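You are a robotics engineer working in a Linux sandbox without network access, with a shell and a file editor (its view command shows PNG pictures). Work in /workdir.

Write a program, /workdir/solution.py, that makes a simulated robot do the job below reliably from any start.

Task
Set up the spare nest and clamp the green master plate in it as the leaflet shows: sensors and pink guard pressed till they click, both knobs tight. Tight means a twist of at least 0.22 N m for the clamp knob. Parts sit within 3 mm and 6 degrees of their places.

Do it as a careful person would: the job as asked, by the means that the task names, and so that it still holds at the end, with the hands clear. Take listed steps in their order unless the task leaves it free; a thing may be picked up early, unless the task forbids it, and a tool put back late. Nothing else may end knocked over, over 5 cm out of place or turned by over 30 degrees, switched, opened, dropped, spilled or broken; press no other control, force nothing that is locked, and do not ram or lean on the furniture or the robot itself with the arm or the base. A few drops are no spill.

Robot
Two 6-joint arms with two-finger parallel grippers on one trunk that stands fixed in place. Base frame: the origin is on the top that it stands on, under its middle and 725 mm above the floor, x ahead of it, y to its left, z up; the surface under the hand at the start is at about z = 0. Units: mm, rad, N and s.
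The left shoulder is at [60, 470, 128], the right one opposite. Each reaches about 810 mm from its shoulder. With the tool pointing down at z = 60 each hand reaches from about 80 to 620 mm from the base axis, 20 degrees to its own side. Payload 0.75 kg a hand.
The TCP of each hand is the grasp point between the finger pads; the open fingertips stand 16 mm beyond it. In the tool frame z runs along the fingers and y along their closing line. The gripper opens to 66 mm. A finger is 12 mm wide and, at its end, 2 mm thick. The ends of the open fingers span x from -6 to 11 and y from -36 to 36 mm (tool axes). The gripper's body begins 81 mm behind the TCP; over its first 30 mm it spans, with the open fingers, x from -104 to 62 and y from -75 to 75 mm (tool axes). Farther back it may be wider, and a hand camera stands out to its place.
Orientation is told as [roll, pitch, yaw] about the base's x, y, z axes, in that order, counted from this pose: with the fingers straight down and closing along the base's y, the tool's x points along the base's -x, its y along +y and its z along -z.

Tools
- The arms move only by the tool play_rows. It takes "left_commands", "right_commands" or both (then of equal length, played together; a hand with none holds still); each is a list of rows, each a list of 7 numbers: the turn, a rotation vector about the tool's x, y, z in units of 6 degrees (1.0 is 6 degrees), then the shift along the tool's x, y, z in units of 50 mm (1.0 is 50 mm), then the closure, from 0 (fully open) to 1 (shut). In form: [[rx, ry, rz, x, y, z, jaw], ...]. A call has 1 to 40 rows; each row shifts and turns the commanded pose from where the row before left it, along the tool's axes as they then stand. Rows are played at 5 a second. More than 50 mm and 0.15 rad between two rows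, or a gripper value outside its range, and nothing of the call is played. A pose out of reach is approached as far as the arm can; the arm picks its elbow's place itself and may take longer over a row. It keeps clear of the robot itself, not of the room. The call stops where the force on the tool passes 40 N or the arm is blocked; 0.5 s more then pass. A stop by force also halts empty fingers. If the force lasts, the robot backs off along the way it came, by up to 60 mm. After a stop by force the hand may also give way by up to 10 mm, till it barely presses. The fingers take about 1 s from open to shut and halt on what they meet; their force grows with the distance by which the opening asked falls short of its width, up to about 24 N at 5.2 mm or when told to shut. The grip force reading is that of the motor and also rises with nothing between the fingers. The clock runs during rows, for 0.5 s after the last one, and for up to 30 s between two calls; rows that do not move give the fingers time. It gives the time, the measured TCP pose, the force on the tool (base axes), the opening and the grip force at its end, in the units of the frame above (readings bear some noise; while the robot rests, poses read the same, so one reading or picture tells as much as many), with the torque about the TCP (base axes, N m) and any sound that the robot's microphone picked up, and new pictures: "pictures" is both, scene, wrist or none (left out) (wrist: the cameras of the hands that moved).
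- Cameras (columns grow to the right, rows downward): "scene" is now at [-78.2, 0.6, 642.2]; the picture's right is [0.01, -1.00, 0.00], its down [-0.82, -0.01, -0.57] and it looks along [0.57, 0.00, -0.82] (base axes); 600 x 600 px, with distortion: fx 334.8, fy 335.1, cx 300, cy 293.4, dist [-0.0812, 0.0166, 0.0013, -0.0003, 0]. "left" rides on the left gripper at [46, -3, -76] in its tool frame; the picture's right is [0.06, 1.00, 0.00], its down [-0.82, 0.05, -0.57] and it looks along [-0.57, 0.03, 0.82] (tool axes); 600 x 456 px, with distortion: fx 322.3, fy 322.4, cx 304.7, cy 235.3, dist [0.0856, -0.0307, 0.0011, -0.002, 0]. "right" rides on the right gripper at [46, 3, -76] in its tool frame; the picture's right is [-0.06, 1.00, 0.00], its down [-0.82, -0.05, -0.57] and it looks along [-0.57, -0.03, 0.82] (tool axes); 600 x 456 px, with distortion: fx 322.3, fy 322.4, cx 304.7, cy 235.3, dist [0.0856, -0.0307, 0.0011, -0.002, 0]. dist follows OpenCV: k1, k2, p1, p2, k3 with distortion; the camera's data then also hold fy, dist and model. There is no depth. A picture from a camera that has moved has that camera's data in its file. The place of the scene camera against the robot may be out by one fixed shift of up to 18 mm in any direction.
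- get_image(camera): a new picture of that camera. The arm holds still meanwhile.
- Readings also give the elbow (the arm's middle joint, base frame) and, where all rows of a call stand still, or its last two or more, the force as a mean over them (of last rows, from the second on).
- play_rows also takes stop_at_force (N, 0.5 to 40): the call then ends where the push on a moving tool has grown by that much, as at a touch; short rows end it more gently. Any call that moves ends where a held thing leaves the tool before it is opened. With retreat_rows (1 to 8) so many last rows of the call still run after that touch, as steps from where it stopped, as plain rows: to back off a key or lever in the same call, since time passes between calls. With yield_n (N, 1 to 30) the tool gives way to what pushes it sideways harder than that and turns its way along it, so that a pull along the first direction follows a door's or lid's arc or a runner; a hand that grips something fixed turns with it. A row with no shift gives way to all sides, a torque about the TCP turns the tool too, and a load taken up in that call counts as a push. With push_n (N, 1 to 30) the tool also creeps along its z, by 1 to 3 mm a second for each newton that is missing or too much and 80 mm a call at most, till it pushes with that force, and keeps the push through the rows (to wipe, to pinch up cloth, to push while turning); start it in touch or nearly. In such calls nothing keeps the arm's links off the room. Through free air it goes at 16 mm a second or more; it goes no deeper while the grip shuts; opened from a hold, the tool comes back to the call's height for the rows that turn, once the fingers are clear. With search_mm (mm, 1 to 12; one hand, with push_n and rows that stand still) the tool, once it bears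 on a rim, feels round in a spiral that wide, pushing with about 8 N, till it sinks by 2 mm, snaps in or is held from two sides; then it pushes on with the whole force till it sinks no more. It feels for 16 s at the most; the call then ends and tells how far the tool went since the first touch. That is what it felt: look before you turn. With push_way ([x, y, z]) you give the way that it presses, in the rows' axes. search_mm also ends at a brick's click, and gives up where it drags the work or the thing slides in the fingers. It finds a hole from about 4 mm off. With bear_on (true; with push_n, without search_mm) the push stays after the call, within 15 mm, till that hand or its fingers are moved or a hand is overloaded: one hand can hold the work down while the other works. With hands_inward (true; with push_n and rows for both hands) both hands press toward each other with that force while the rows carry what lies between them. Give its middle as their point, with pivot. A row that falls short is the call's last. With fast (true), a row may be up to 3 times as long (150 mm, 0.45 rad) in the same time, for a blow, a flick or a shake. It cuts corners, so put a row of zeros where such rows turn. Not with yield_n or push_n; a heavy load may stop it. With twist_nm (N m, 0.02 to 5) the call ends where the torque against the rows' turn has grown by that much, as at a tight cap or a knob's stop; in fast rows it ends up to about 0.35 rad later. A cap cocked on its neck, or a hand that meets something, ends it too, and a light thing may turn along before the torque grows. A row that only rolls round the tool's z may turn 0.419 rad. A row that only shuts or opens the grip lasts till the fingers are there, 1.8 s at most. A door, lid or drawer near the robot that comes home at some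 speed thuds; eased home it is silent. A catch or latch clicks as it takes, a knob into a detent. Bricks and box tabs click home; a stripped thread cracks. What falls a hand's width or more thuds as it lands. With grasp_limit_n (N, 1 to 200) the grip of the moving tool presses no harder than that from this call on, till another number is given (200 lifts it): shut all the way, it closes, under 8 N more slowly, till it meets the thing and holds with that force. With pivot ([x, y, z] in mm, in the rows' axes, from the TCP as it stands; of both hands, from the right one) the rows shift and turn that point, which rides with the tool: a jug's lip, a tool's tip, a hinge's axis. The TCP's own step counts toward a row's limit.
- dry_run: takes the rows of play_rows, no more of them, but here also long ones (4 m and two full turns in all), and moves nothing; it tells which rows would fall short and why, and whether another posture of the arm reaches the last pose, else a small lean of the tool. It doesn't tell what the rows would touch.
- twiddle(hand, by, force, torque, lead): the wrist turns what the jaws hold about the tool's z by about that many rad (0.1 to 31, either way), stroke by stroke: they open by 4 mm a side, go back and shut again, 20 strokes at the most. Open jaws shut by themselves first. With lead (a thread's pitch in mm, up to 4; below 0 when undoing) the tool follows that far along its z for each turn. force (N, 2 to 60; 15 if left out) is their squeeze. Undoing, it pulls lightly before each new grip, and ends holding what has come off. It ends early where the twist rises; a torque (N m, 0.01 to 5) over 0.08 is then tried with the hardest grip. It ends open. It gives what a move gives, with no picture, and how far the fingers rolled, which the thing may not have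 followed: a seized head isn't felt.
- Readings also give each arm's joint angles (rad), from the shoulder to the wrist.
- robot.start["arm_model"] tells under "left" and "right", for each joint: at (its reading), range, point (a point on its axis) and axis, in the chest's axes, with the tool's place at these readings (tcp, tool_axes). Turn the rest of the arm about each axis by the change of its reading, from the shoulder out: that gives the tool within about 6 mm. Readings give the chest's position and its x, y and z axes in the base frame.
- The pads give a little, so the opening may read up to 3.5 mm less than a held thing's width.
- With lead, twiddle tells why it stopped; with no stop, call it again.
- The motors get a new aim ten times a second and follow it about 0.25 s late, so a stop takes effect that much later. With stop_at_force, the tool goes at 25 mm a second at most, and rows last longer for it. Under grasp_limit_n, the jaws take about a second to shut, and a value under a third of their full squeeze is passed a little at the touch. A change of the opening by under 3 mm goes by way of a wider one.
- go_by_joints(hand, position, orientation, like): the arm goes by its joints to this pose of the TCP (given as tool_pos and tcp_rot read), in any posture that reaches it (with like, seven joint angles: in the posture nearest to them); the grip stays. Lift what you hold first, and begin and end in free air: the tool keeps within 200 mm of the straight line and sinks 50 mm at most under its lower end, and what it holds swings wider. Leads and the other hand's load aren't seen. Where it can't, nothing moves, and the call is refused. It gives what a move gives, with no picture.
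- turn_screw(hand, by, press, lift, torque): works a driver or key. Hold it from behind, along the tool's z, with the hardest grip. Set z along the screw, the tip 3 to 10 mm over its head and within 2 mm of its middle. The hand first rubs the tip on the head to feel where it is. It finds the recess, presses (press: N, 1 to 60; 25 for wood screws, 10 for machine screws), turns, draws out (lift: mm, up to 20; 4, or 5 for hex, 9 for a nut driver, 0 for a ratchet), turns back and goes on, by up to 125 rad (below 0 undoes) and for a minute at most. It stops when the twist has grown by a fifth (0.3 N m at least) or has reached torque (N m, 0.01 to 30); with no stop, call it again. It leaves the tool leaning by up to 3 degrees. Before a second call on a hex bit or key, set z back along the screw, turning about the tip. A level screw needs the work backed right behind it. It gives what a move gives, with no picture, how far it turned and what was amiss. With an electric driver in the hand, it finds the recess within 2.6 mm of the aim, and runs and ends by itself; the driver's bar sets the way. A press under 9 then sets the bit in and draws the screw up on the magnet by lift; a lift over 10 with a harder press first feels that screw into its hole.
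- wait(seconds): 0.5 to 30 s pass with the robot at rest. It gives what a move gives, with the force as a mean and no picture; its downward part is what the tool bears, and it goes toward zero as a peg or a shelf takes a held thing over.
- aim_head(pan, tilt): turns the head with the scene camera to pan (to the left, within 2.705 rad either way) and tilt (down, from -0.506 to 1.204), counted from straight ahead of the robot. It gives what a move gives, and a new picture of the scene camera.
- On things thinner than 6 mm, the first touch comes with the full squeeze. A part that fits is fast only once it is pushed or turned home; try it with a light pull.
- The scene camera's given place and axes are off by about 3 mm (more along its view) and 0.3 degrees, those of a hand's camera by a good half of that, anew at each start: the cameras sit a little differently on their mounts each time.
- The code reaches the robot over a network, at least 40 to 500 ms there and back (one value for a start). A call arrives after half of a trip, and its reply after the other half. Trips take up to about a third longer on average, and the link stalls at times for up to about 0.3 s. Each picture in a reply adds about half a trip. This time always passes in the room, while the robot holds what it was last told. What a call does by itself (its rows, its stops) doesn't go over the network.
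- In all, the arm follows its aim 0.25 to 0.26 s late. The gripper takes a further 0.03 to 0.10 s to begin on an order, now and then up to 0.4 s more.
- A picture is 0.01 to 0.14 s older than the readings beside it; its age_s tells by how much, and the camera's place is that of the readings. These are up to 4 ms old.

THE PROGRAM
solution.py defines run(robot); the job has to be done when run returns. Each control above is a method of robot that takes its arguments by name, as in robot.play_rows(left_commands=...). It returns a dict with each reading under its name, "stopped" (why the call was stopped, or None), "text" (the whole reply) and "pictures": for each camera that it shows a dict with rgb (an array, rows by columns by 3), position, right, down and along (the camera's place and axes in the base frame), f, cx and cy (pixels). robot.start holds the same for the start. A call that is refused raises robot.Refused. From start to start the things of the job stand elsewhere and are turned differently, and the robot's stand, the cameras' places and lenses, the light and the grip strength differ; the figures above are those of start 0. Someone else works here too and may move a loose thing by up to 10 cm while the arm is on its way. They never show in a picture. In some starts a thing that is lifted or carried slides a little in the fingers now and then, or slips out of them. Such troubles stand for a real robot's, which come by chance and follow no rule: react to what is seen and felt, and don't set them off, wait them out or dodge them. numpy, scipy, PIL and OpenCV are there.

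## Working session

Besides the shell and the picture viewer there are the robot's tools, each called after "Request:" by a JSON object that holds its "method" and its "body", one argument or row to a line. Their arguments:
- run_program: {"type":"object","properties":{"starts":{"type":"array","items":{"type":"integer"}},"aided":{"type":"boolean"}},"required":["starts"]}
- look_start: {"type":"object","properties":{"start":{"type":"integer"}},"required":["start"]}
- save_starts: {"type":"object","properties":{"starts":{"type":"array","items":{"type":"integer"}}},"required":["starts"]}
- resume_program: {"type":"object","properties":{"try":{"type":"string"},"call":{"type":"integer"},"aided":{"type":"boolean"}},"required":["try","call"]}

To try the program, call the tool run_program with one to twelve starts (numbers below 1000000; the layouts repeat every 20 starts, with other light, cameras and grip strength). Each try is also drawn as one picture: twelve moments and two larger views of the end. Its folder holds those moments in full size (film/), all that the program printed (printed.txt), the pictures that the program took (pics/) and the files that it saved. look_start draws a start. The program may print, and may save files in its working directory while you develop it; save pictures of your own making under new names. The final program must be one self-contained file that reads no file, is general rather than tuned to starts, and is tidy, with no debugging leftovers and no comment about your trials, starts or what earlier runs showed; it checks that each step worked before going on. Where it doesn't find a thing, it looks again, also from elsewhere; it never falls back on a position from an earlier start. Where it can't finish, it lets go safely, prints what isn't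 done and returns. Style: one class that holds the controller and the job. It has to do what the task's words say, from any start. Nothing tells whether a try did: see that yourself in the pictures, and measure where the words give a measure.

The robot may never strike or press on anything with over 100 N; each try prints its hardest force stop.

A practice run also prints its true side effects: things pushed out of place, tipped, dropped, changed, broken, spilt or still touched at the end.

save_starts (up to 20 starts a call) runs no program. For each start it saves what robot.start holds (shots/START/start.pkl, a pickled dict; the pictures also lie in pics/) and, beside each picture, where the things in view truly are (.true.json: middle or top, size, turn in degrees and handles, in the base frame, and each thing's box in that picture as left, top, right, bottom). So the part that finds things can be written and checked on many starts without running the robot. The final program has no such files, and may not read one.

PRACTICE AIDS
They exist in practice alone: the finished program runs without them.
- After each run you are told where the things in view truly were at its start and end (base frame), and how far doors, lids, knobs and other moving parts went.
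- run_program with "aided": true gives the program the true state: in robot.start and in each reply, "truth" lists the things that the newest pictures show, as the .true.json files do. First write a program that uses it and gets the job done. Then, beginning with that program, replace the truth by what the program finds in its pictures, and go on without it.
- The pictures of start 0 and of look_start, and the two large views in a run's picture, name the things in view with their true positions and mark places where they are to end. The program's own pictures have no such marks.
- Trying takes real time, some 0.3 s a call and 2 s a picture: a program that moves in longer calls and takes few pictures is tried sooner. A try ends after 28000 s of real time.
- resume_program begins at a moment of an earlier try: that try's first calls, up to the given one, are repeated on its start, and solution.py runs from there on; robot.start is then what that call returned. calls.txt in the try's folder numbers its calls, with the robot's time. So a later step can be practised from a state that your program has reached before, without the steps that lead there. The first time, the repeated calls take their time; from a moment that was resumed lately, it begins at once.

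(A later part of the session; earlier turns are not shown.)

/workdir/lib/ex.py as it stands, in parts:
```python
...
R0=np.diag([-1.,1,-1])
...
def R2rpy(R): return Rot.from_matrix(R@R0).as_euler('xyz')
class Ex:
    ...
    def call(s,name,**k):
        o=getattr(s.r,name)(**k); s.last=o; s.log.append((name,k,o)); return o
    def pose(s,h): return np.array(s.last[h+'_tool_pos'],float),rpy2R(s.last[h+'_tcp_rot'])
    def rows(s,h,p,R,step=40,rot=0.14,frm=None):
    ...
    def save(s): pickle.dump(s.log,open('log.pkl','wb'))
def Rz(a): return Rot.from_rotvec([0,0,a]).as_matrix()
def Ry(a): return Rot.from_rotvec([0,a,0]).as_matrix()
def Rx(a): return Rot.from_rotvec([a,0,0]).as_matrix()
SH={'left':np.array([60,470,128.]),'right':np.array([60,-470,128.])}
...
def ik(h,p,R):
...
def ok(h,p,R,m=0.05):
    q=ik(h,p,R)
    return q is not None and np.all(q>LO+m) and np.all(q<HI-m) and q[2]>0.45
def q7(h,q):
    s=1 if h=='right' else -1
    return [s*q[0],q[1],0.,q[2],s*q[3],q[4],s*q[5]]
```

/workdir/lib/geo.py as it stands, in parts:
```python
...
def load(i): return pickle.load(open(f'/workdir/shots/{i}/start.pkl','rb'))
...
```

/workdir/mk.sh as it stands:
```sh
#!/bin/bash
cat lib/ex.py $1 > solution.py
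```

View /workdir/tmp/leaflet.png

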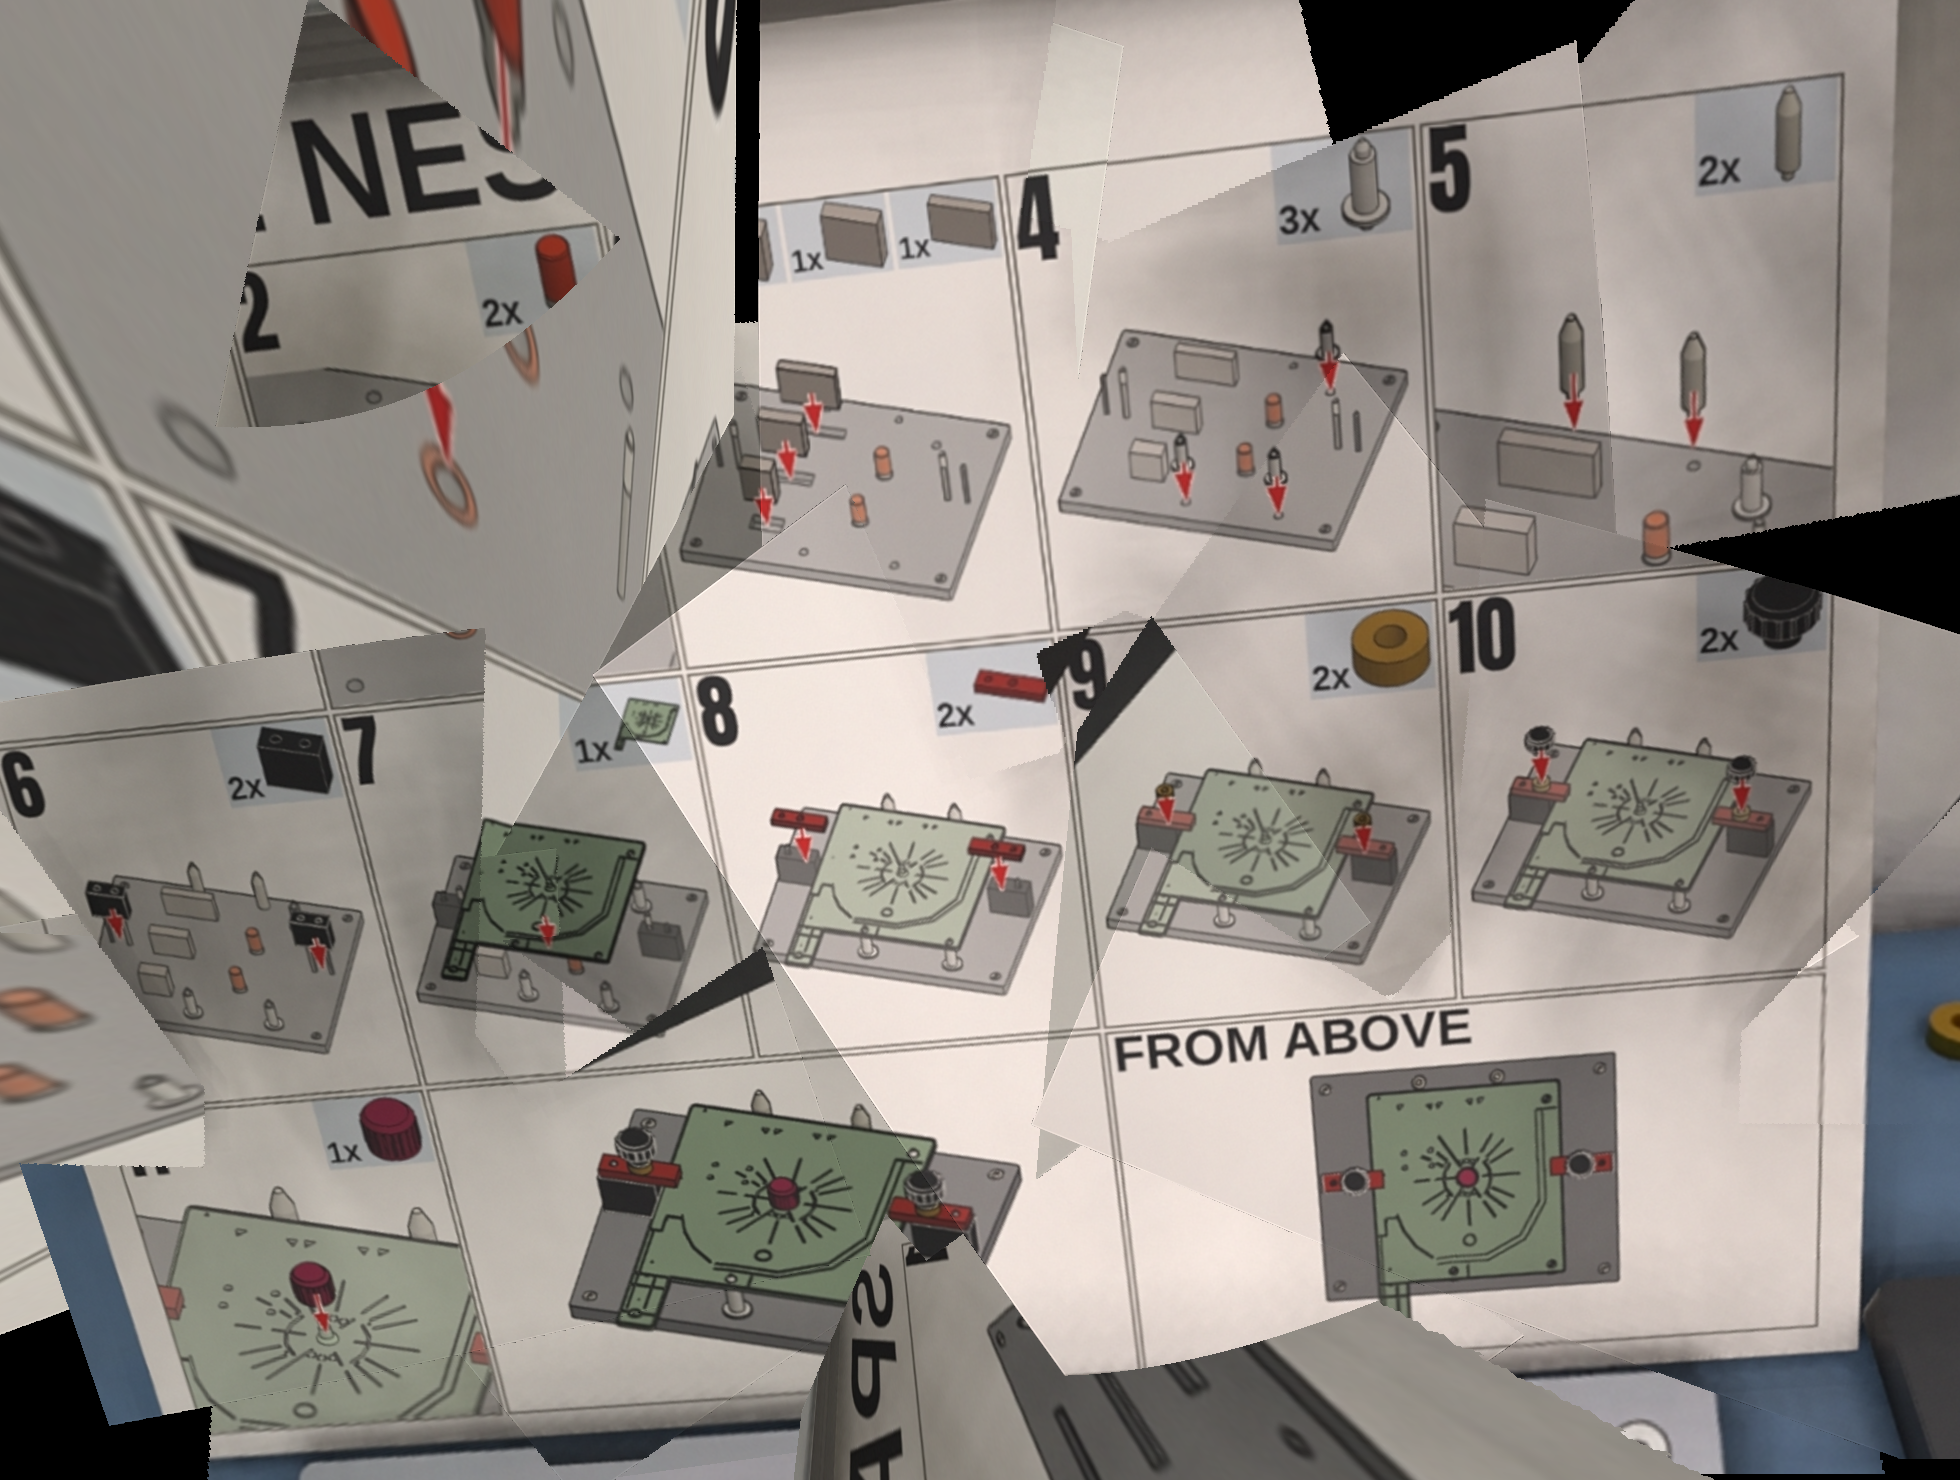

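```bash
cd /workdir; python3 -c "
import cv2,glob,numpy as np
fs=sorted(glob.glob('runs/003_start0/pics/*.png'))[3:]
ims=[cv2.rotate(cv2.imread(fs[i]),cv2.ROTATE_90_CLOCKWISE) for i in (6,7,9)]
cv2.imwrite('tmp/b.png',np.hstack(ims))
"
```

```text
(no output)
```

View /workdir/tmp/b.png

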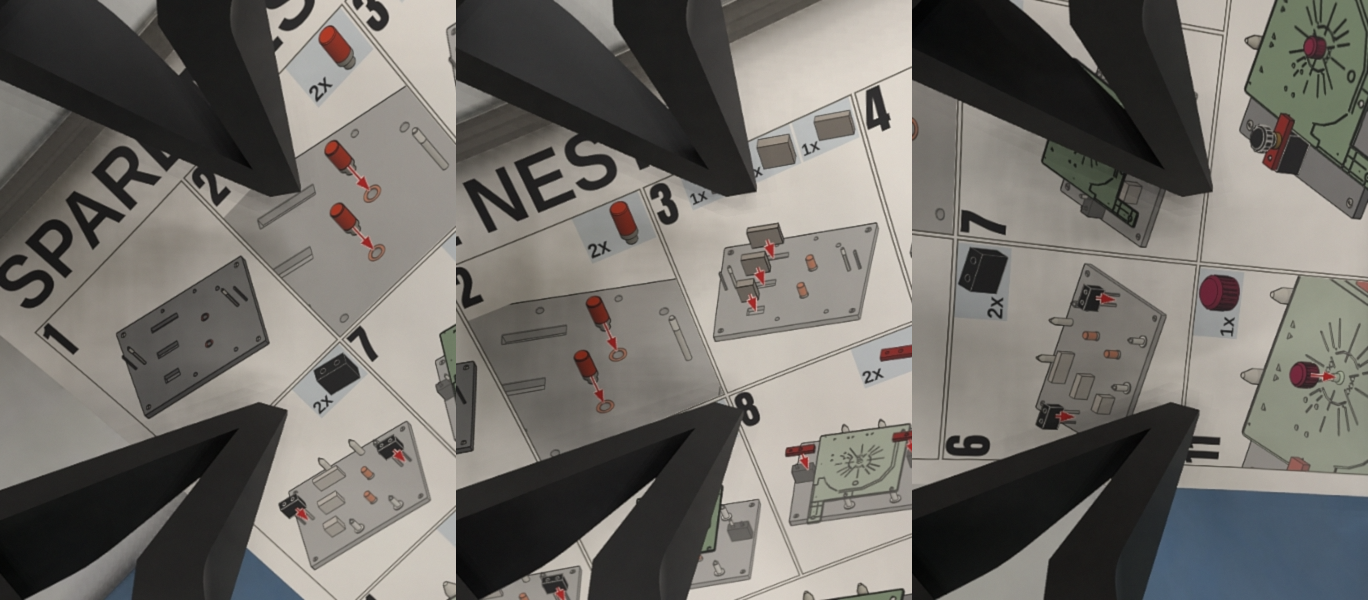

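```bash
cd /workdir; cat >> lib/ex.py <<'EOF'
def viewpose(h,target,dirn,dist,floor=80,q6=0):
    cam=np.array([46,3,-76.]); a=np.array([-0.57,0,0.82]); a=Ry(-0.15)@a/np.linalg.norm(a)
    dirn=np.array(dirn,float);dirn/=np.linalg.norm(dirn)
    best=None
    base=Rot.align_vectors([dirn],[a])[0]
    for t in np.arange(0,6.28,0.1):
        R=(Rot.from_rotvec(dirn*t)*base).as_matrix()
        p=np.array(target)-dirn*dist-R@cam
        if not ok(h,p,R): continue
        q=ik(h,p,R)
        box=np.array([[x,y,z] for x in(-104,70) for y in (-75,75) for z in(-81,-130)]+[[0,36,16],[0,-36,16],[40,0,-220],[-40,0,-220]])@R.T+p
        clear=min(box[:,2].min()-floor,((box-[567,0,0])@[-0.83,0,0.56]+np.where(box[:,1]<-200,100,0)).min(),np.hypot(box[:,0],box[:,1]).min()-70)
        if clear<10 or q[4]<0.2: continue
        c=abs(q[3])*0.3+abs(q[5]-q6)*0.1-min(clear,60)/60
        if best is None or c<best[0]: best=(c,p,R,q,clear)
    return best
def azel(az,el):
    az,el=np.radians([az,el]); return np.array([np.cos(az)*np.cos(el),np.sin(az)*np.cos(el),-np.sin(el)])
def shots(e,robot,lst,home=True):
    for i,(h,t,az,el,d,fl) in enumerate(lst):
        b=viewpose(h,t,azel(az,el),d,fl)
        if b is None: print('none',i); continue
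        if robot.start.get('dry'): print(i,b[1],b[3],b[4]); continue
        try:
            p=e.pose(h)[0]
            if min(p[2],b[1][2])<150: 
                e.cmd[h]=e.pose(h)
                if p[2]<150: e.call('play_rows',**{h+'_commands':e.rows(h,p+[0,0,150-p[2]],e.cmd[h][1])})
            up=max(0,150-b[1][2])
            o=e.call('go_by_joints',hand=h,position=(b[1]+[0,0,up+10]).tolist(),orientation=R2rpy(b[2]).tolist(),like=q7(h,b[3]))
            if up:
                e.cmd[h]=e.pose(h); e.call('play_rows',**{h+'_commands':e.rows(h,b[1],b[2],20)})
        except robot.Refused as x:
            print('refused',i,x); continue
        e.call('get_image',camera=h)
    if home and not robot.start.get('dry'):
        e.cmd[h]=e.pose(h); p=e.cmd[h][0]
        if p[2]<150: e.call('play_rows',**{h+'_commands':e.rows(h,p+[0,0,150-p[2]],e.cmd[h][1])})
        e.call('go_by_joints',hand=h,position=[350,-450 if h=='right' else 450,250],orientation=[0,0,0])
EOF
cat > exp/e2.py <<'EOF'
def run(robot):
    e=Ex(robot)
    r='right';l='left'
    shots(e,robot,[(r,[400,30,12],45,65,380,100),(r,[380,-20,12],45,65,260,100),(r,[330,-40,12],45,70,200,100),(r,[460,-50,12],30,55,200,100),(r,[430,-90,40],0,35,200,100),
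       (r,[350,80,12],60,55,220,100),(r,[480,50,12],45,45,220,100),(r,[330,30,12],0,60,250,100),(r,[400,0,12],90,60,250,100)])
    shots(e,robot,[(l,[400,60,12],-45,65,380,100),(l,[380,120,12],-45,65,260,100),(l,[330,130,12],-45,70,200,100),(l,[470,130,12],-30,55,200,100),(l,[430,180,40],0,35,200,100),
       (l,[350,30,12],-60,55,220,100),(l,[490,60,12],-45,45,220,100),(l,[400,100,12],-90,60,250,100),
       (l,[400,370,48],0,80,330,100),(l,[400,370,48],0,70,220,100),(l,[330,370,48],0,80,200,100),(l,[470,330,48],0,70,200,100),(l,[380,370,30],-90,10,330,60),(l,[400,370,30],-45,10,280,50),(l,[410,370,50],0,40,170,90)])
    e.save()
EOF
cat > dry.sh <<'EOF'
cd /workdir/tmp; python3 -c "
import sys; sys.path.insert(0,'..')
from solution import *
class R: start=pickle.load(open('../shots/${1:-0}/start.pkl','rb'))
R.start['dry']=1
run(R)"
EOF
chmod +x dry.sh; ./mk.sh exp/e2.py; ./dry.sh
```

```text
0 [295.94  -63.661 270.287] [0.882 0.623 0.557 0.462 2.114 0.777] 147.7855260277585
1 [319.021 -86.413 161.071] [0.966 0.637 0.878 0.028 1.948 0.149] 45.208960022019255
none 2
none 3
none 4
none 5
none 6
7 [232.137  27.    143.916] [1.157 0.728 0.757 0.217 1.748 1.185] 28.3512295495822
8 [401.624 -98.009 143.831] [ 0.871  0.748  0.72  -0.116  1.882 -0.664] 26.971459883829198
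0 [298.953 158.455 269.7  ] [-0.917  0.375  0.948  0.001  2.142 -0.079] 153.58631363662911
1 [314.814 182.595 160.943] [-0.856  0.319  1.399  0.021  1.746 -0.018] 44.82937919223113
none 2
none 3
none 4
none 5
none 6
7 [395.952 197.692 144.015] [-0.747  0.4    1.315  0.144  1.615  0.771] 27.450546175336143
8 [341.712 360.191 284.647] [-0.152  0.095  1.38  -0.401  2.133 -0.645] 169.09074827838543
9 [336.583 370.794 166.639] [-0.344  0.083  1.733 -0.001  1.745 -0.17 ] 49.583376822986054
10 [291.793 372.688 156.183] [-0.39   0.07   1.844 -0.01   1.819 -0.109] 41.06276034521099
11 [413.424 330.794 147.845] [-0.369  0.379  1.375 -0.012  1.808 -0.196] 30.78952440726789
none 12
none 13
none 14
```

```bash
cd /workdir; cat > exp/e2.py <<'EOF'
def run(robot):
    e=Ex(robot)
    r='right';l='left'
    shots(e,robot,[(r,[400,30,12],45,65,380,100),(r,[380,-20,12],45,65,260,100),(r,[330,-40,12],45,70,200,70),(r,[460,-50,12],30,50,230,80),(r,[430,-90,40],0,30,220,75),
       (r,[350,80,12],60,50,220,60),(r,[480,50,12],45,45,260,80),(r,[330,30,12],0,60,250,100),(r,[400,0,12],90,60,250,100),
       (r,[300,-380,25],0,25,200,55),(r,[320,-260,25],30,25,200,55),(r,[300,-380,25],0,70,170,60),(r,[150,-130,20],70,65,170,50),(r,[170,0,20],80,25,200,50),(r,[170,0,20],80,60,170,45),
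       (r,[530,-340,40],20,20,200,65),(r,[500,-300,20],20,60,220,80),(r,[505,-500,5],0,45,150,30),(r,[140,-365,10],60,45,150,35),(r,[105,-200,5],80,65,200,40)])
    shots(e,robot,[(l,[400,60,12],-45,65,380,100),(l,[380,120,12],-45,65,260,100),(l,[330,130,12],-45,70,200,70),(l,[470,130,12],-30,50,230,80),(l,[430,180,40],0,30,220,70),
       (l,[350,30,12],-60,50,220,60),(l,[490,60,12],-45,45,260,80),(l,[400,100,12],-90,60,250,100),
       (l,[400,370,48],0,80,330,100),(l,[400,370,48],0,70,220,100),(l,[330,370,48],0,80,200,100),(l,[470,330,48],0,70,200,100),(l,[380,370,30],-90,12,250,40),(l,[380,370,30],-45,15,250,40),(l,[410,370,50],0,40,170,70),(l,[190,154,20],-45,35,150,35)])
    e.save()
EOF
./mk.sh exp/e2.py; ./dry.sh
```

```text
0 [295.94  -63.661 270.287] [0.882 0.623 0.557 0.462 2.114 0.777] 147.7855260277585
1 [319.021 -86.413 161.071] [0.966 0.637 0.878 0.028 1.948 0.149] 45.208960022019255
2 [294.524 -83.428 112.13 ] [ 1.026  0.676  0.995 -0.001  1.885  0.117] 25.745197624340506
3 [ 369.009 -105.373  109.547] [0.852 0.488 1.272 0.038 1.432 0.344] 12.913353150307799
none 4
5 [302.524  -8.07  101.928] [1.085 0.678 0.97  0.005 1.553 0.041] 25.85711963682823
6 [386.808 -48.622 121.272] [ 0.924  0.648  0.957 -0.035  1.512  0.108] 24.143944441569857
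7 [232.137  27.    143.916] [1.157 0.728 0.757 0.217 1.748 1.185] 28.3512295495822
8 [401.624 -98.009 143.831] [ 0.871  0.748  0.72  -0.116  1.882 -0.664] 26.971459883829198
none 9
none 10
11 [ 254.702 -386.373   97.024] [ 0.38  -0.083  2.187  0.027  1.455  0.212] 20.160126696118198
12 [ 135.218 -180.113   87.456] [1.305 0.129 1.931 0.018 1.403 0.067] 22.072281100051043
none 13
14 [162.883 -57.504  82.632] [ 1.333  0.459  1.429 -0.014  1.487 -0.06 ] 22.044487058008755
none 15
16 [ 423.285 -331.392  125.957] [ 0.367  0.299  1.532 -0.005  1.545  0.008] 30.14224055342116
none 17
none 18
19 [  96.6   -264.395   99.622] [ 1.393 -0.166  2.24   0.002  1.389 -0.   ] 44.366760995058726
0 [298.953 158.455 269.7  ] [-0.917  0.375  0.948  0.001  2.142 -0.079] 153.58631363662911
1 [314.814 182.595 160.943] [-0.856  0.319  1.399  0.021  1.746 -0.018] 44.82937919223113
2 [288.705 168.612 111.872] [-0.916  0.396  1.468 -0.012  1.687 -0.078] 26.474616277858587
3 [376.244 180.408 109.621] [-0.732  0.325  1.531 -0.021  1.342 -0.212] 13.374141815475468
none 4
5 [297.592 115.244 101.913] [-0.986  0.328  1.553  0.013  1.319  0.067] 25.6525726018086
6 [391.452 153.291 121.254] [-0.751  0.357  1.44  -0.028  1.317  0.014] 24.29099737522148
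7 [395.952 197.692 144.015] [-0.747  0.4    1.315  0.144  1.615  0.771] 27.450546175336143
8 [341.712 360.191 284.647] [-0.152  0.095  1.38  -0.401  2.133 -0.645] 169.09074827838543
9 [336.583 370.794 166.639] [-0.344  0.083  1.733 -0.001  1.745 -0.17 ] 49.583376822986054
10 [291.793 372.688 156.183] [-0.39   0.07   1.844 -0.01   1.819 -0.109] 41.06276034521099
11 [413.424 330.794 147.845] [-0.369  0.379  1.375 -0.012  1.808 -0.196] 30.78952440726789
none 12
none 13
none 14
none 15
```

```bash
cd /workdir; sed -i 's/(r,\[430,-90,40\],0,30,220,75)/(r,[430,-90,40],0,35,250,70)/; s/(r,\[300,-380,25\],0,25,200,55),(r,\[320,-260,25\],30,25,200,55)/(r,[300,-380,25],0,38,220,55),(r,[320,-260,25],30,38,220,55)/; s/(r,\[170,0,20\],80,25,200,50)/(r,[170,0,20],80,35,200,40)/; s/(r,\[530,-340,40\],20,20,200,65)/(r,[530,-340,40],20,30,220,55)/; s/(r,\[505,-500,5\],0,45,150,30),(r,\[140,-365,10\],60,45,150,35)/(r,[505,-500,5],0,55,170,30)/; s/(l,\[430,180,40\],0,30,220,70)/(l,[430,180,40],0,35,250,70)/; s/(l,\[380,370,30\],-90,12,250,40),(l,\[380,370,30\],-45,15,250,40),(l,\[410,370,50\],0,40,170,70),(l,\[190,154,20\],-45,35,150,35)/(l,[330,370,30],-20,25,250,35),(l,[410,370,50],0,45,190,65),(l,[190,154,20],-65,45,180,35)/' exp/e2.py; ./mk.sh exp/e2.py; ./dry.sh | grep none
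```

```text
(no output)
```

Request:
{"method": "run_program", "body": {
  "starts": [0]
}}

```text
start 0: the program crashed; ended at 2 s after 2 calls; force stops 0; side effects: none; picture: runs/004_start0/film.png
truly, at the start (base frame, mm): nest pin middle [276.0, -388.0, 29.0], turned 64.0 degrees; nest pin middle [235.0, -103.0, 29.0], turned 138.0 degrees; nest pin middle [329.0, -303.0, 29.0], turned 164.0 degrees; guide post middle [533.0, -311.0, 41.0], turned -90.0 degrees; guide post middle [533.0, -369.0, 41.0], turned -90.0 degrees; long rest block middle [322.0, -223.0, 25.0], turned 94.0 degrees; medium rest block middle [286.0, -473.0, 25.0], turned 49.0 degrees; short rest block middle [619.0, -430.0, 25.0], turned -171.0 degrees; clamp pillar middle [183.0, -129.0, 22.0], turned 99.0 degrees; clamp finger middle [92.0, -129.0, 5.0], turned -132.0 degrees; brass collar middle [505.0, -500.0, 5.0], turned -103.0 degrees; clamp pillar middle [191.0, 154.0, 22.0], turned 174.0 degrees; clamp finger middle [119.0, -275.0, 5.0], turned 72.0 degrees; brass collar middle [667.0, -221.0, 5.0], turned 161.0 degrees; green master plate middle [366.0, 380.0, 48.0], turned -90.0 degrees; orange sensor middle [326.0, -403.0, 23.0], turned -132.0 degrees
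truly, at the end (base frame, mm): nest pin middle [276.0, -388.0, 29.0], turned 64.0 degrees; nest pin middle [235.0, -103.0, 29.0], turned 138.0 degrees; nest pin middle [329.0, -303.0, 29.0], turned 164.0 degrees; guide post middle [533.0, -311.0, 41.0], turned -90.0 degrees; guide post middle [533.0, -369.0, 41.0], turned -90.0 degrees; long rest block middle [322.0, -223.0, 25.0], turned 94.0 degrees; medium rest block middle [286.0, -473.0, 25.0], turned 49.0 degrees; short rest block middle [619.0, -430.0, 25.0], turned -171.0 degrees; clamp pillar middle [183.0, -129.0, 22.0], turned 99.0 degrees; clamp finger middle [92.0, -129.0, 5.0], turned -132.0 degrees; brass collar middle [505.0, -500.0, 5.0], turned -103.0 degrees; clamp pillar middle [191.0, 154.0, 22.0], turned 174.0 degrees; clamp finger middle [119.0, -275.0, 5.0], turned 72.0 degrees; green master plate middle [366.0, 380.0, 48.0], turned -90.0 degrees; orange sensor middle [326.0, -403.0, 23.0], turned -132.0 degrees; orange sensor middle [392.0, -332.0, 23.0], turned 104.0 degrees
Traceback (most recent call last):
  File "solution.py", line 97, in run
    shots(e,robot,[(r,[400,30,12],45,65,380,100),(r,[380,-20,12],45,65,260,100),(r,[330,-40,12],45,70,200,70),(r,[460,-50,12],30,50,230,80),(r,[430,-90,40],0,35,250,70),
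    ~~~~~^^^^^^^^^^^^^^^^^^^^^^^^^^^^^^^^^^^^^^^^^^^^^^^^^^^^^^^^^^^^^^^^^^^^^^^^^^^^^^^^^^^^^^^^^^^^^^^^^^^^^^^^^^^^^^^^^^^^^^^^^^^^^^^^^^^^^^^^^^^^^^^^^^^^^^^^^^^^^^^^
  File "solution.py", line 79, in shots
    p=e.pose(h)[0]
      ~~~~~~^^^
  File "solution.py", line 14, in pose
    def pose(s,h): return np.array(s.last[h+'_tool_pos'],float),rpy2R(s.last[h+'_tcp_rot'])
                                   ~~~~~~^^^^^^^^^^^^^^^
KeyError: 'right_tool_pos'
```

```bash
cd /workdir; sed -i 's/o=getattr(s.r,name)(\*\*k); s.last=o;/o=getattr(s.r,name)(**k); s.last={**s.last,**o};/' lib/ex.py; ./mk.sh exp/e2.py
```

```text
(no output)
```

Request:
{"method": "run_program", "body": {
  "starts": [0]
}}

```text
start 0: the program ran to its end; ended at 143 s after 124 calls; force stops 0; side effects: none; picture: runs/005_start0/film.png
truly, at the start (base frame, mm): nest pin middle [276.0, -388.0, 29.0], turned 64.0 degrees; nest pin middle [235.0, -103.0, 29.0], turned 138.0 degrees; nest pin middle [329.0, -303.0, 29.0], turned 164.0 degrees; guide post middle [533.0, -311.0, 41.0], turned -90.0 degrees; guide post middle [533.0, -369.0, 41.0], turned -90.0 degrees; long rest block middle [322.0, -223.0, 25.0], turned 94.0 degrees; medium rest block middle [286.0, -473.0, 25.0], turned 49.0 degrees; short rest block middle [619.0, -430.0, 25.0], turned -171.0 degrees; clamp pillar middle [183.0, -129.0, 22.0], turned 99.0 degrees; clamp finger middle [92.0, -129.0, 5.0], turned -132.0 degrees; brass collar middle [505.0, -500.0, 5.0], turned -103.0 degrees; clamp pillar middle [191.0, 154.0, 22.0], turned 174.0 degrees; clamp finger middle [119.0, -275.0, 5.0], turned 72.0 degrees; brass collar middle [667.0, -221.0, 5.0], turned 161.0 degrees; green master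 plate middle [366.0, 380.0, 48.0], turned -90.0 degrees; orange sensor middle [326.0, -403.0, 23.0], turned -132.0 degrees
truly, at the end (base frame, mm): nest pin middle [276.0, -388.0, 29.0], turned 64.0 degrees; nest pin middle [235.0, -103.0, 29.0], turned 138.0 degrees; nest pin middle [329.0, -303.0, 29.0], turned 164.0 degrees; guide post middle [533.0, -311.0, 41.0], turned -90.0 degrees; guide post middle [533.0, -369.0, 41.0], turned -90.0 degrees; long rest block middle [322.0, -223.0, 25.0], turned 94.0 degrees; medium rest block middle [286.0, -473.0, 25.0], turned 49.0 degrees; short rest block middle [619.0, -430.0, 25.0], turned -171.0 degrees; clamp pillar middle [183.0, -129.0, 22.0], turned 99.0 degrees; clamp finger middle [92.0, -129.0, 5.0], turned -132.0 degrees; brass collar middle [505.0, -500.0, 5.0], turned -103.0 degrees; clamp pillar middle [191.0, 154.0, 22.0], turned 174.0 degrees; clamp finger middle [119.0, -275.0, 5.0], turned 72.0 degrees; brass collar middle [667.0, -221.0, 5.0], turned 161.0 degrees; green master plate middle [366.0, 380.0, 48.0], turned -90.0 degrees; orange sensor middle [326.0, -403.0, 23.0], turned -132.0 degrees
```

```bash
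cd /workdir; cat > sheet.py <<'EOF'
import sys,cv2,glob,numpy as np
# sheet.py out cols scale files...
out,cols,sc=sys.argv[1],int(sys.argv[2]),float(sys.argv[3])
ims=[]
for f in sys.argv[4:]:
    im=cv2.imread(f)
    if im.shape[0]==456: im=cv2.rotate(im,cv2.ROTATE_180)
    im=cv2.resize(im,(int(600*sc),int(456*sc)),interpolation=cv2.INTER_AREA if sc<1 else cv2.INTER_CUBIC)
    cv2.putText(im,f.split('/')[-1][:-4],(5,15),0,.5,(0,255,255)); ims.append(im)
while len(ims)%cols: ims.append(ims[0]*0)
cv2.imwrite(out,np.vstack([np.hstack(ims[i:i+cols]) for i in range(0,len(ims),cols)]))
EOF
d=$(ls -d runs/* | tail -1); ls $d/pics/*.png | wc -l; python3 sheet.py tmp/a.png 3 1 $(ls $d/pics/*.png | tail -n +4 | head -9);  python3 sheet.py tmp/b.png 3 1 $(ls $d/pics/*.png | tail -n +13 | head -9); python3 sheet.py tmp/c.png 3 1 $(ls $d/pics/*.png | tail -n 6)
```

```text
37
```

View /workdir/tmp/a.png

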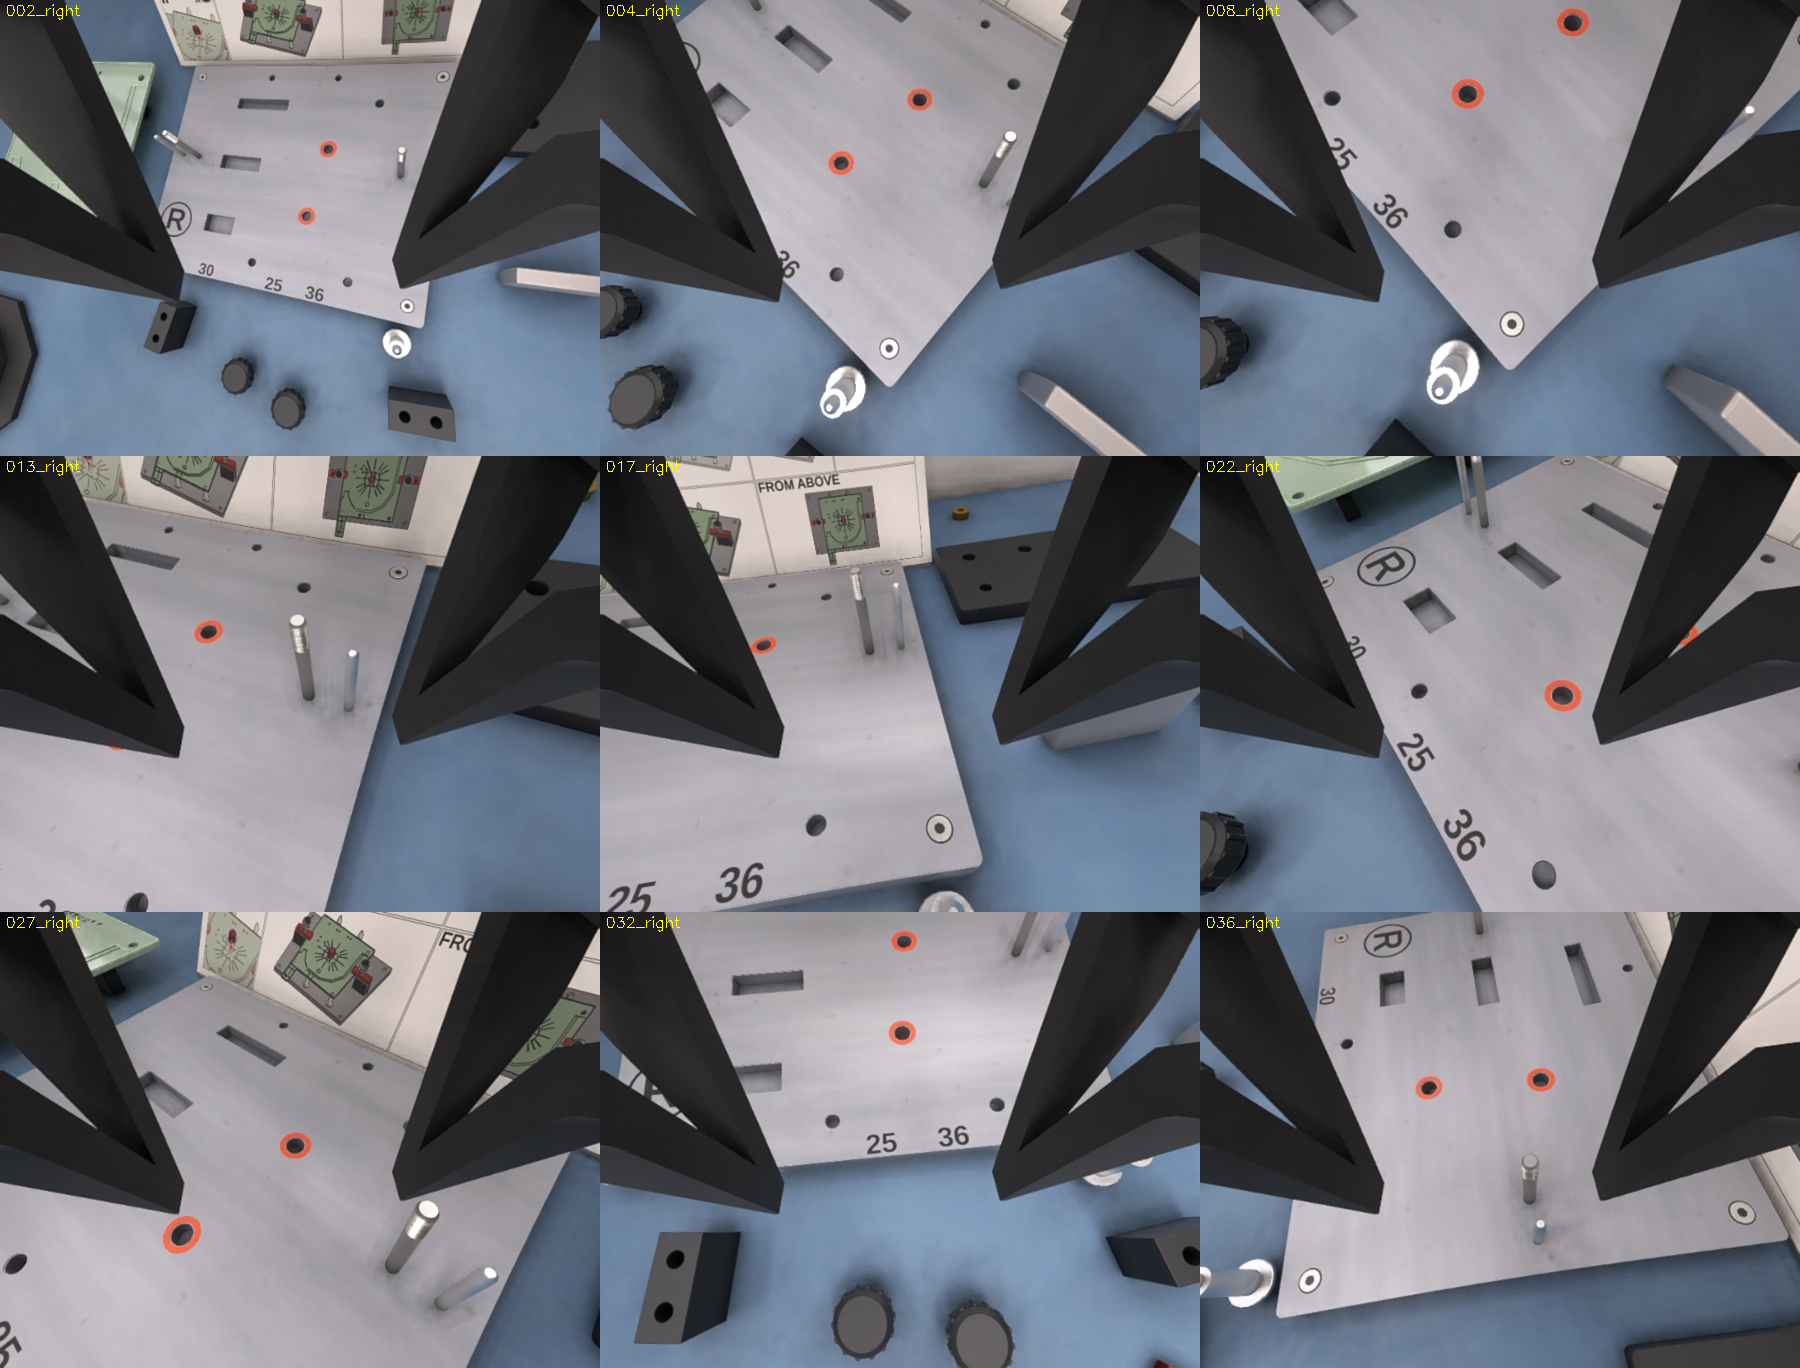

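View /workdir/tmp/b.png

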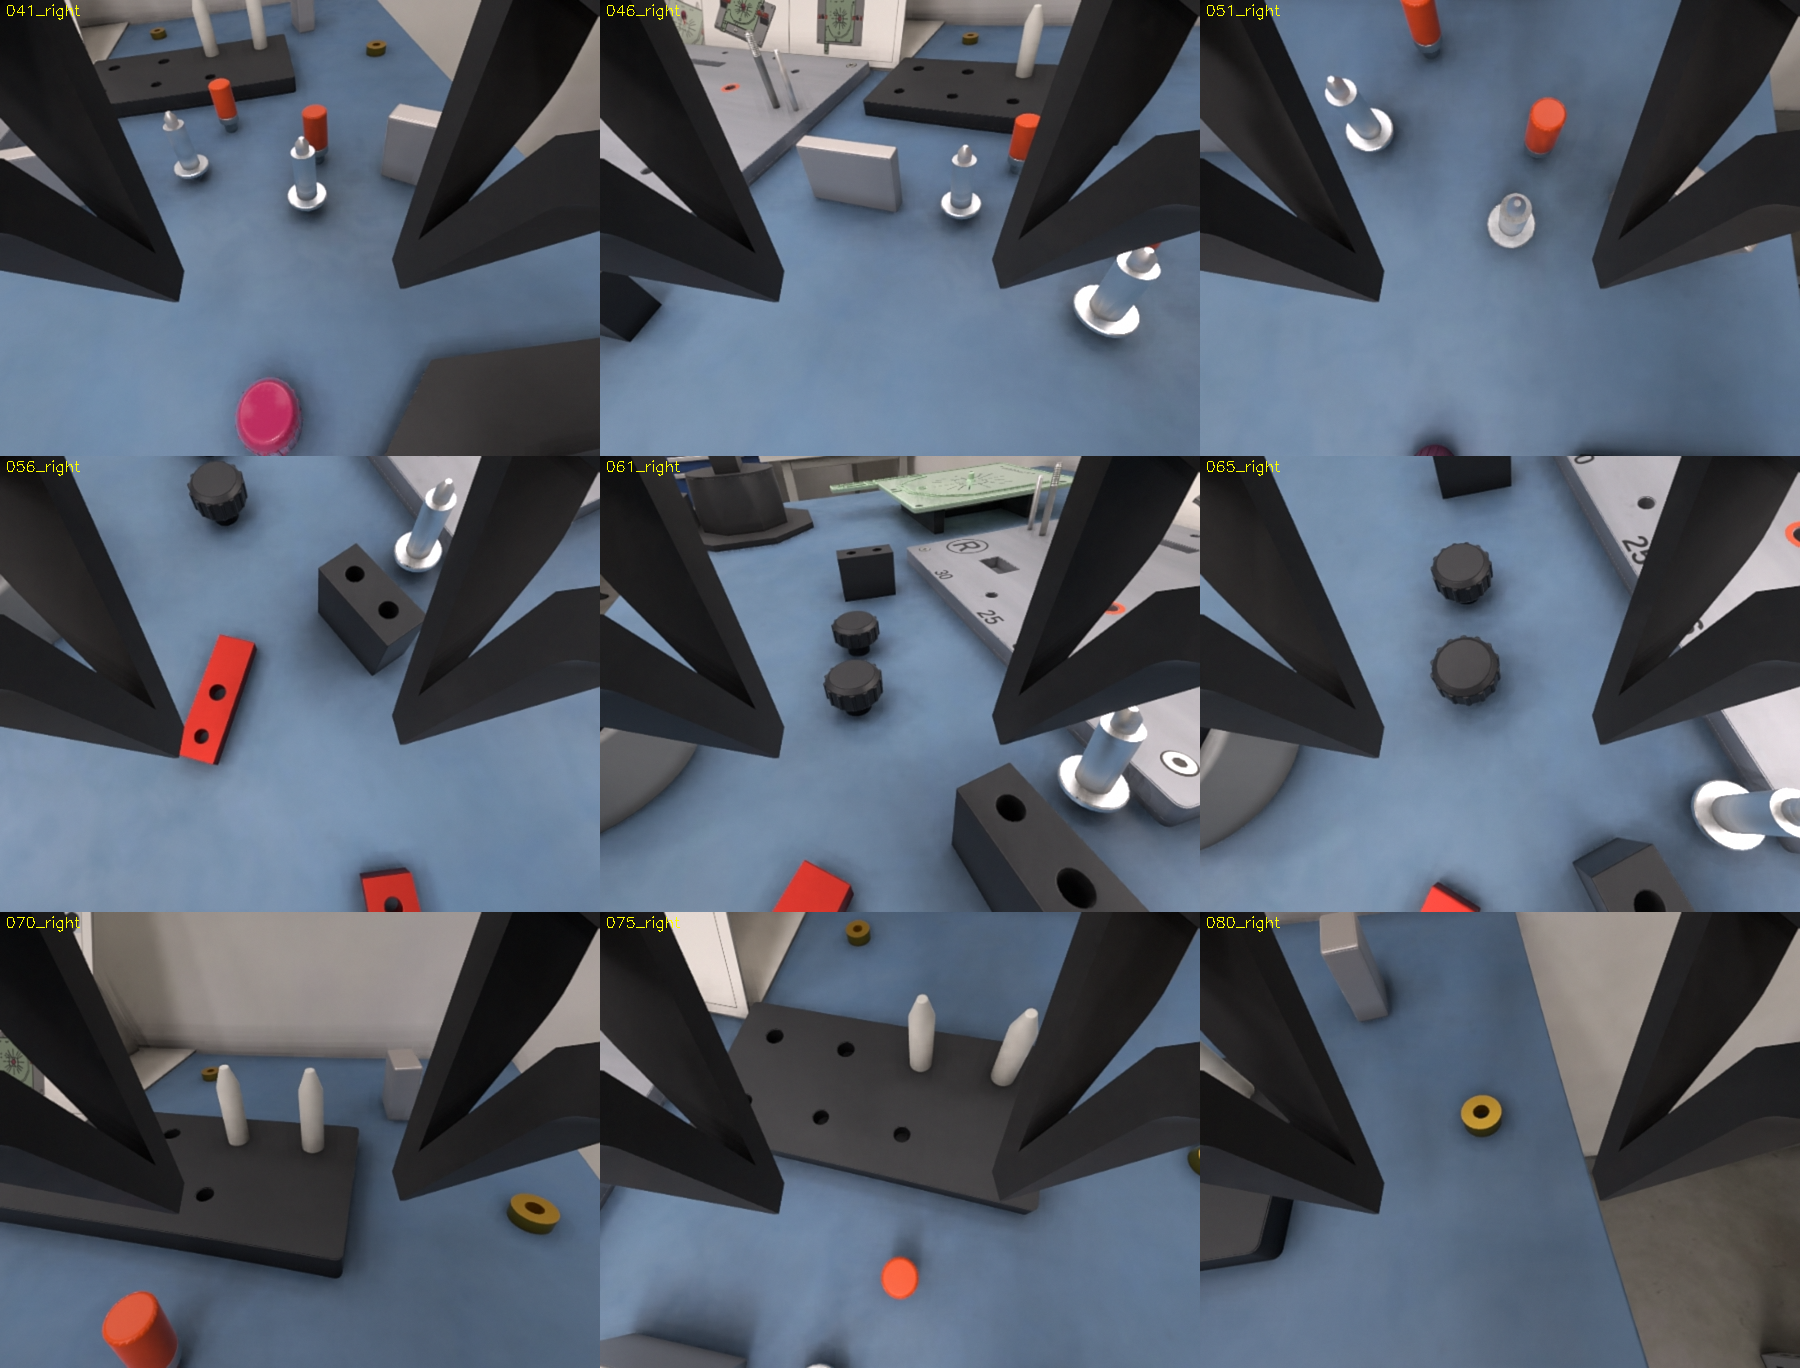

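View /workdir/tmp/c.png

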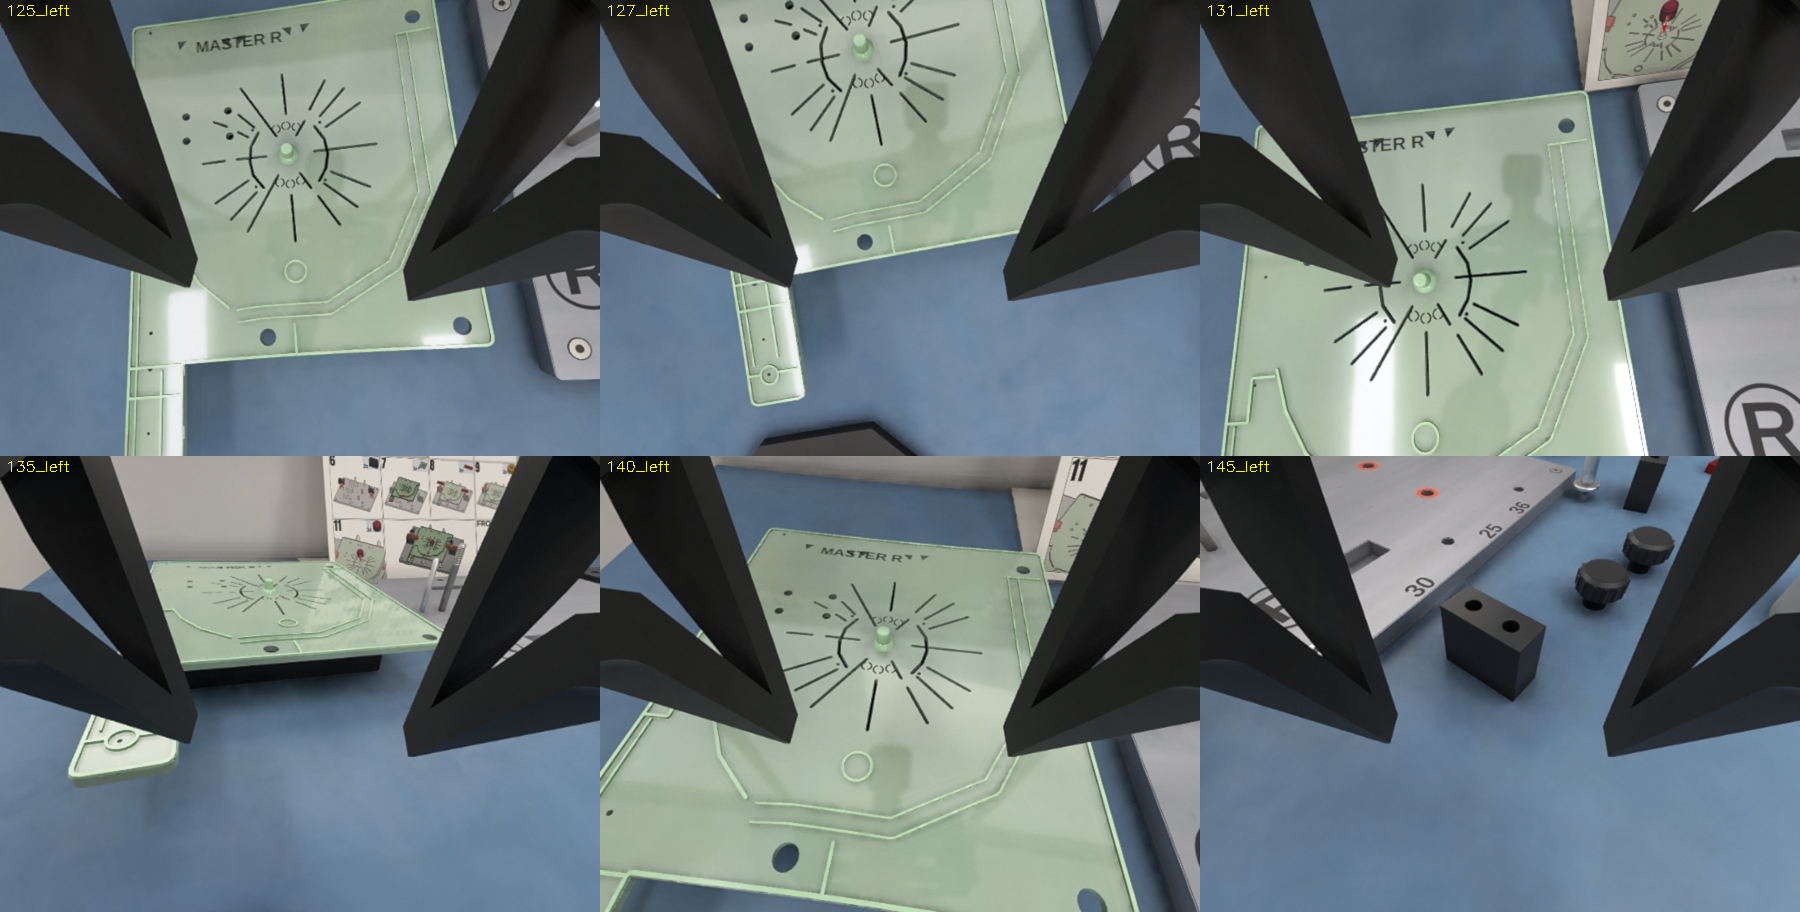

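```bash
cd /workdir; cat >> lib/ex.py <<'EOF'
def fk(h,q):
    R=Rz(q[0]); P=[SH[h],SH[h]]; A=[R[:,2],R[:,1],R[:,1]]
    R=R@Ry(q[1]); p=SH[h]+R@[59.5,0,300]; P.append(p)
    R=R@Ry(q[2]); p=p+R@[0,0,300]; A.append(R[:,2]); R=R@Rz(q[3]); A.append(R[:,1]); R=R@Ry(q[4]); A.append(R[:,2]); R=R@Rz(q[5])
    P+=[p,p,p]; t=p+199.7*R[:,2]; A=np.array(A)
    return t,R,np.vstack([np.cross(A,t-np.array(P)).T,A.T])
def qread(o,h):
    q=np.array(o[h+'_joint angles'])[[0,1,3,4,5,6]]
    return q*([1,1,1,1,1,1] if h=='right' else [-1,1,1,-1,1,-1])
EOF
cat > exp/e3.py <<'EOF'
def run(robot):
    e=Ex(robot); rec=[]
    M=np.diag([1,-1,1.])
    def both(p,R,still=0,step=40,tag=''):
        T={'right':(np.array(p,float),R),'left':(M@p,M@R@M)}
        rows={h:e.rows(h,*T[h],step) for h in T}
        n=max(map(len,rows.values()))+still
        for h in T:
            rows[h]+=[[0]*7]*(n-len(rows[h])); e.cmd[h]=T[h]
        o=e.call('play_rows',left_commands=rows['left'],right_commands=rows['right'])
        rec.append((tag,T,o))
    p0=np.array([400,-200,140.]); 
    both(p0+[-50,-50,60],R0); both(p0,R0,tag='arrive')
    for i in range(3): both(p0,R0,2,tag='zero')
    o=e.call('wait',seconds=3); rec.append(('wait',dict(e.cmd),o))
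    for ax in range(3):
        p=p0.copy()
        for s in [2]*10+[-2]*20+[2]*10:
            p[ax]+=s*(2 if ax==2 else 1); both(p,R0,tag=f'ax{ax}')
    rng=np.random.default_rng(0); n=0
    while n<50:
        p=np.array([rng.uniform(150,520),rng.uniform(-500,-160),rng.uniform(150,220)])
        R=Rz(rng.uniform(-1,1))@Rx(rng.uniform(-.3,.3))@Ry(rng.uniform(-.4,.2))@R0
        a,A=e.cmd['right']
        if not all(ok('right',a+(p-a)*t,Rot.from_rotvec(Rot.from_matrix(R@A.T).as_rotvec()*t).as_matrix()@A,0.1) for t in np.linspace(0.1,1,10)): continue
        both(p,R,tag='rand'); n+=1
        if n%2: both(p,R,3,tag='rest')
    pickle.dump(rec,open('rec.pkl','wb'))
EOF
./mk.sh exp/e3.py
```

```text
(no output)
```

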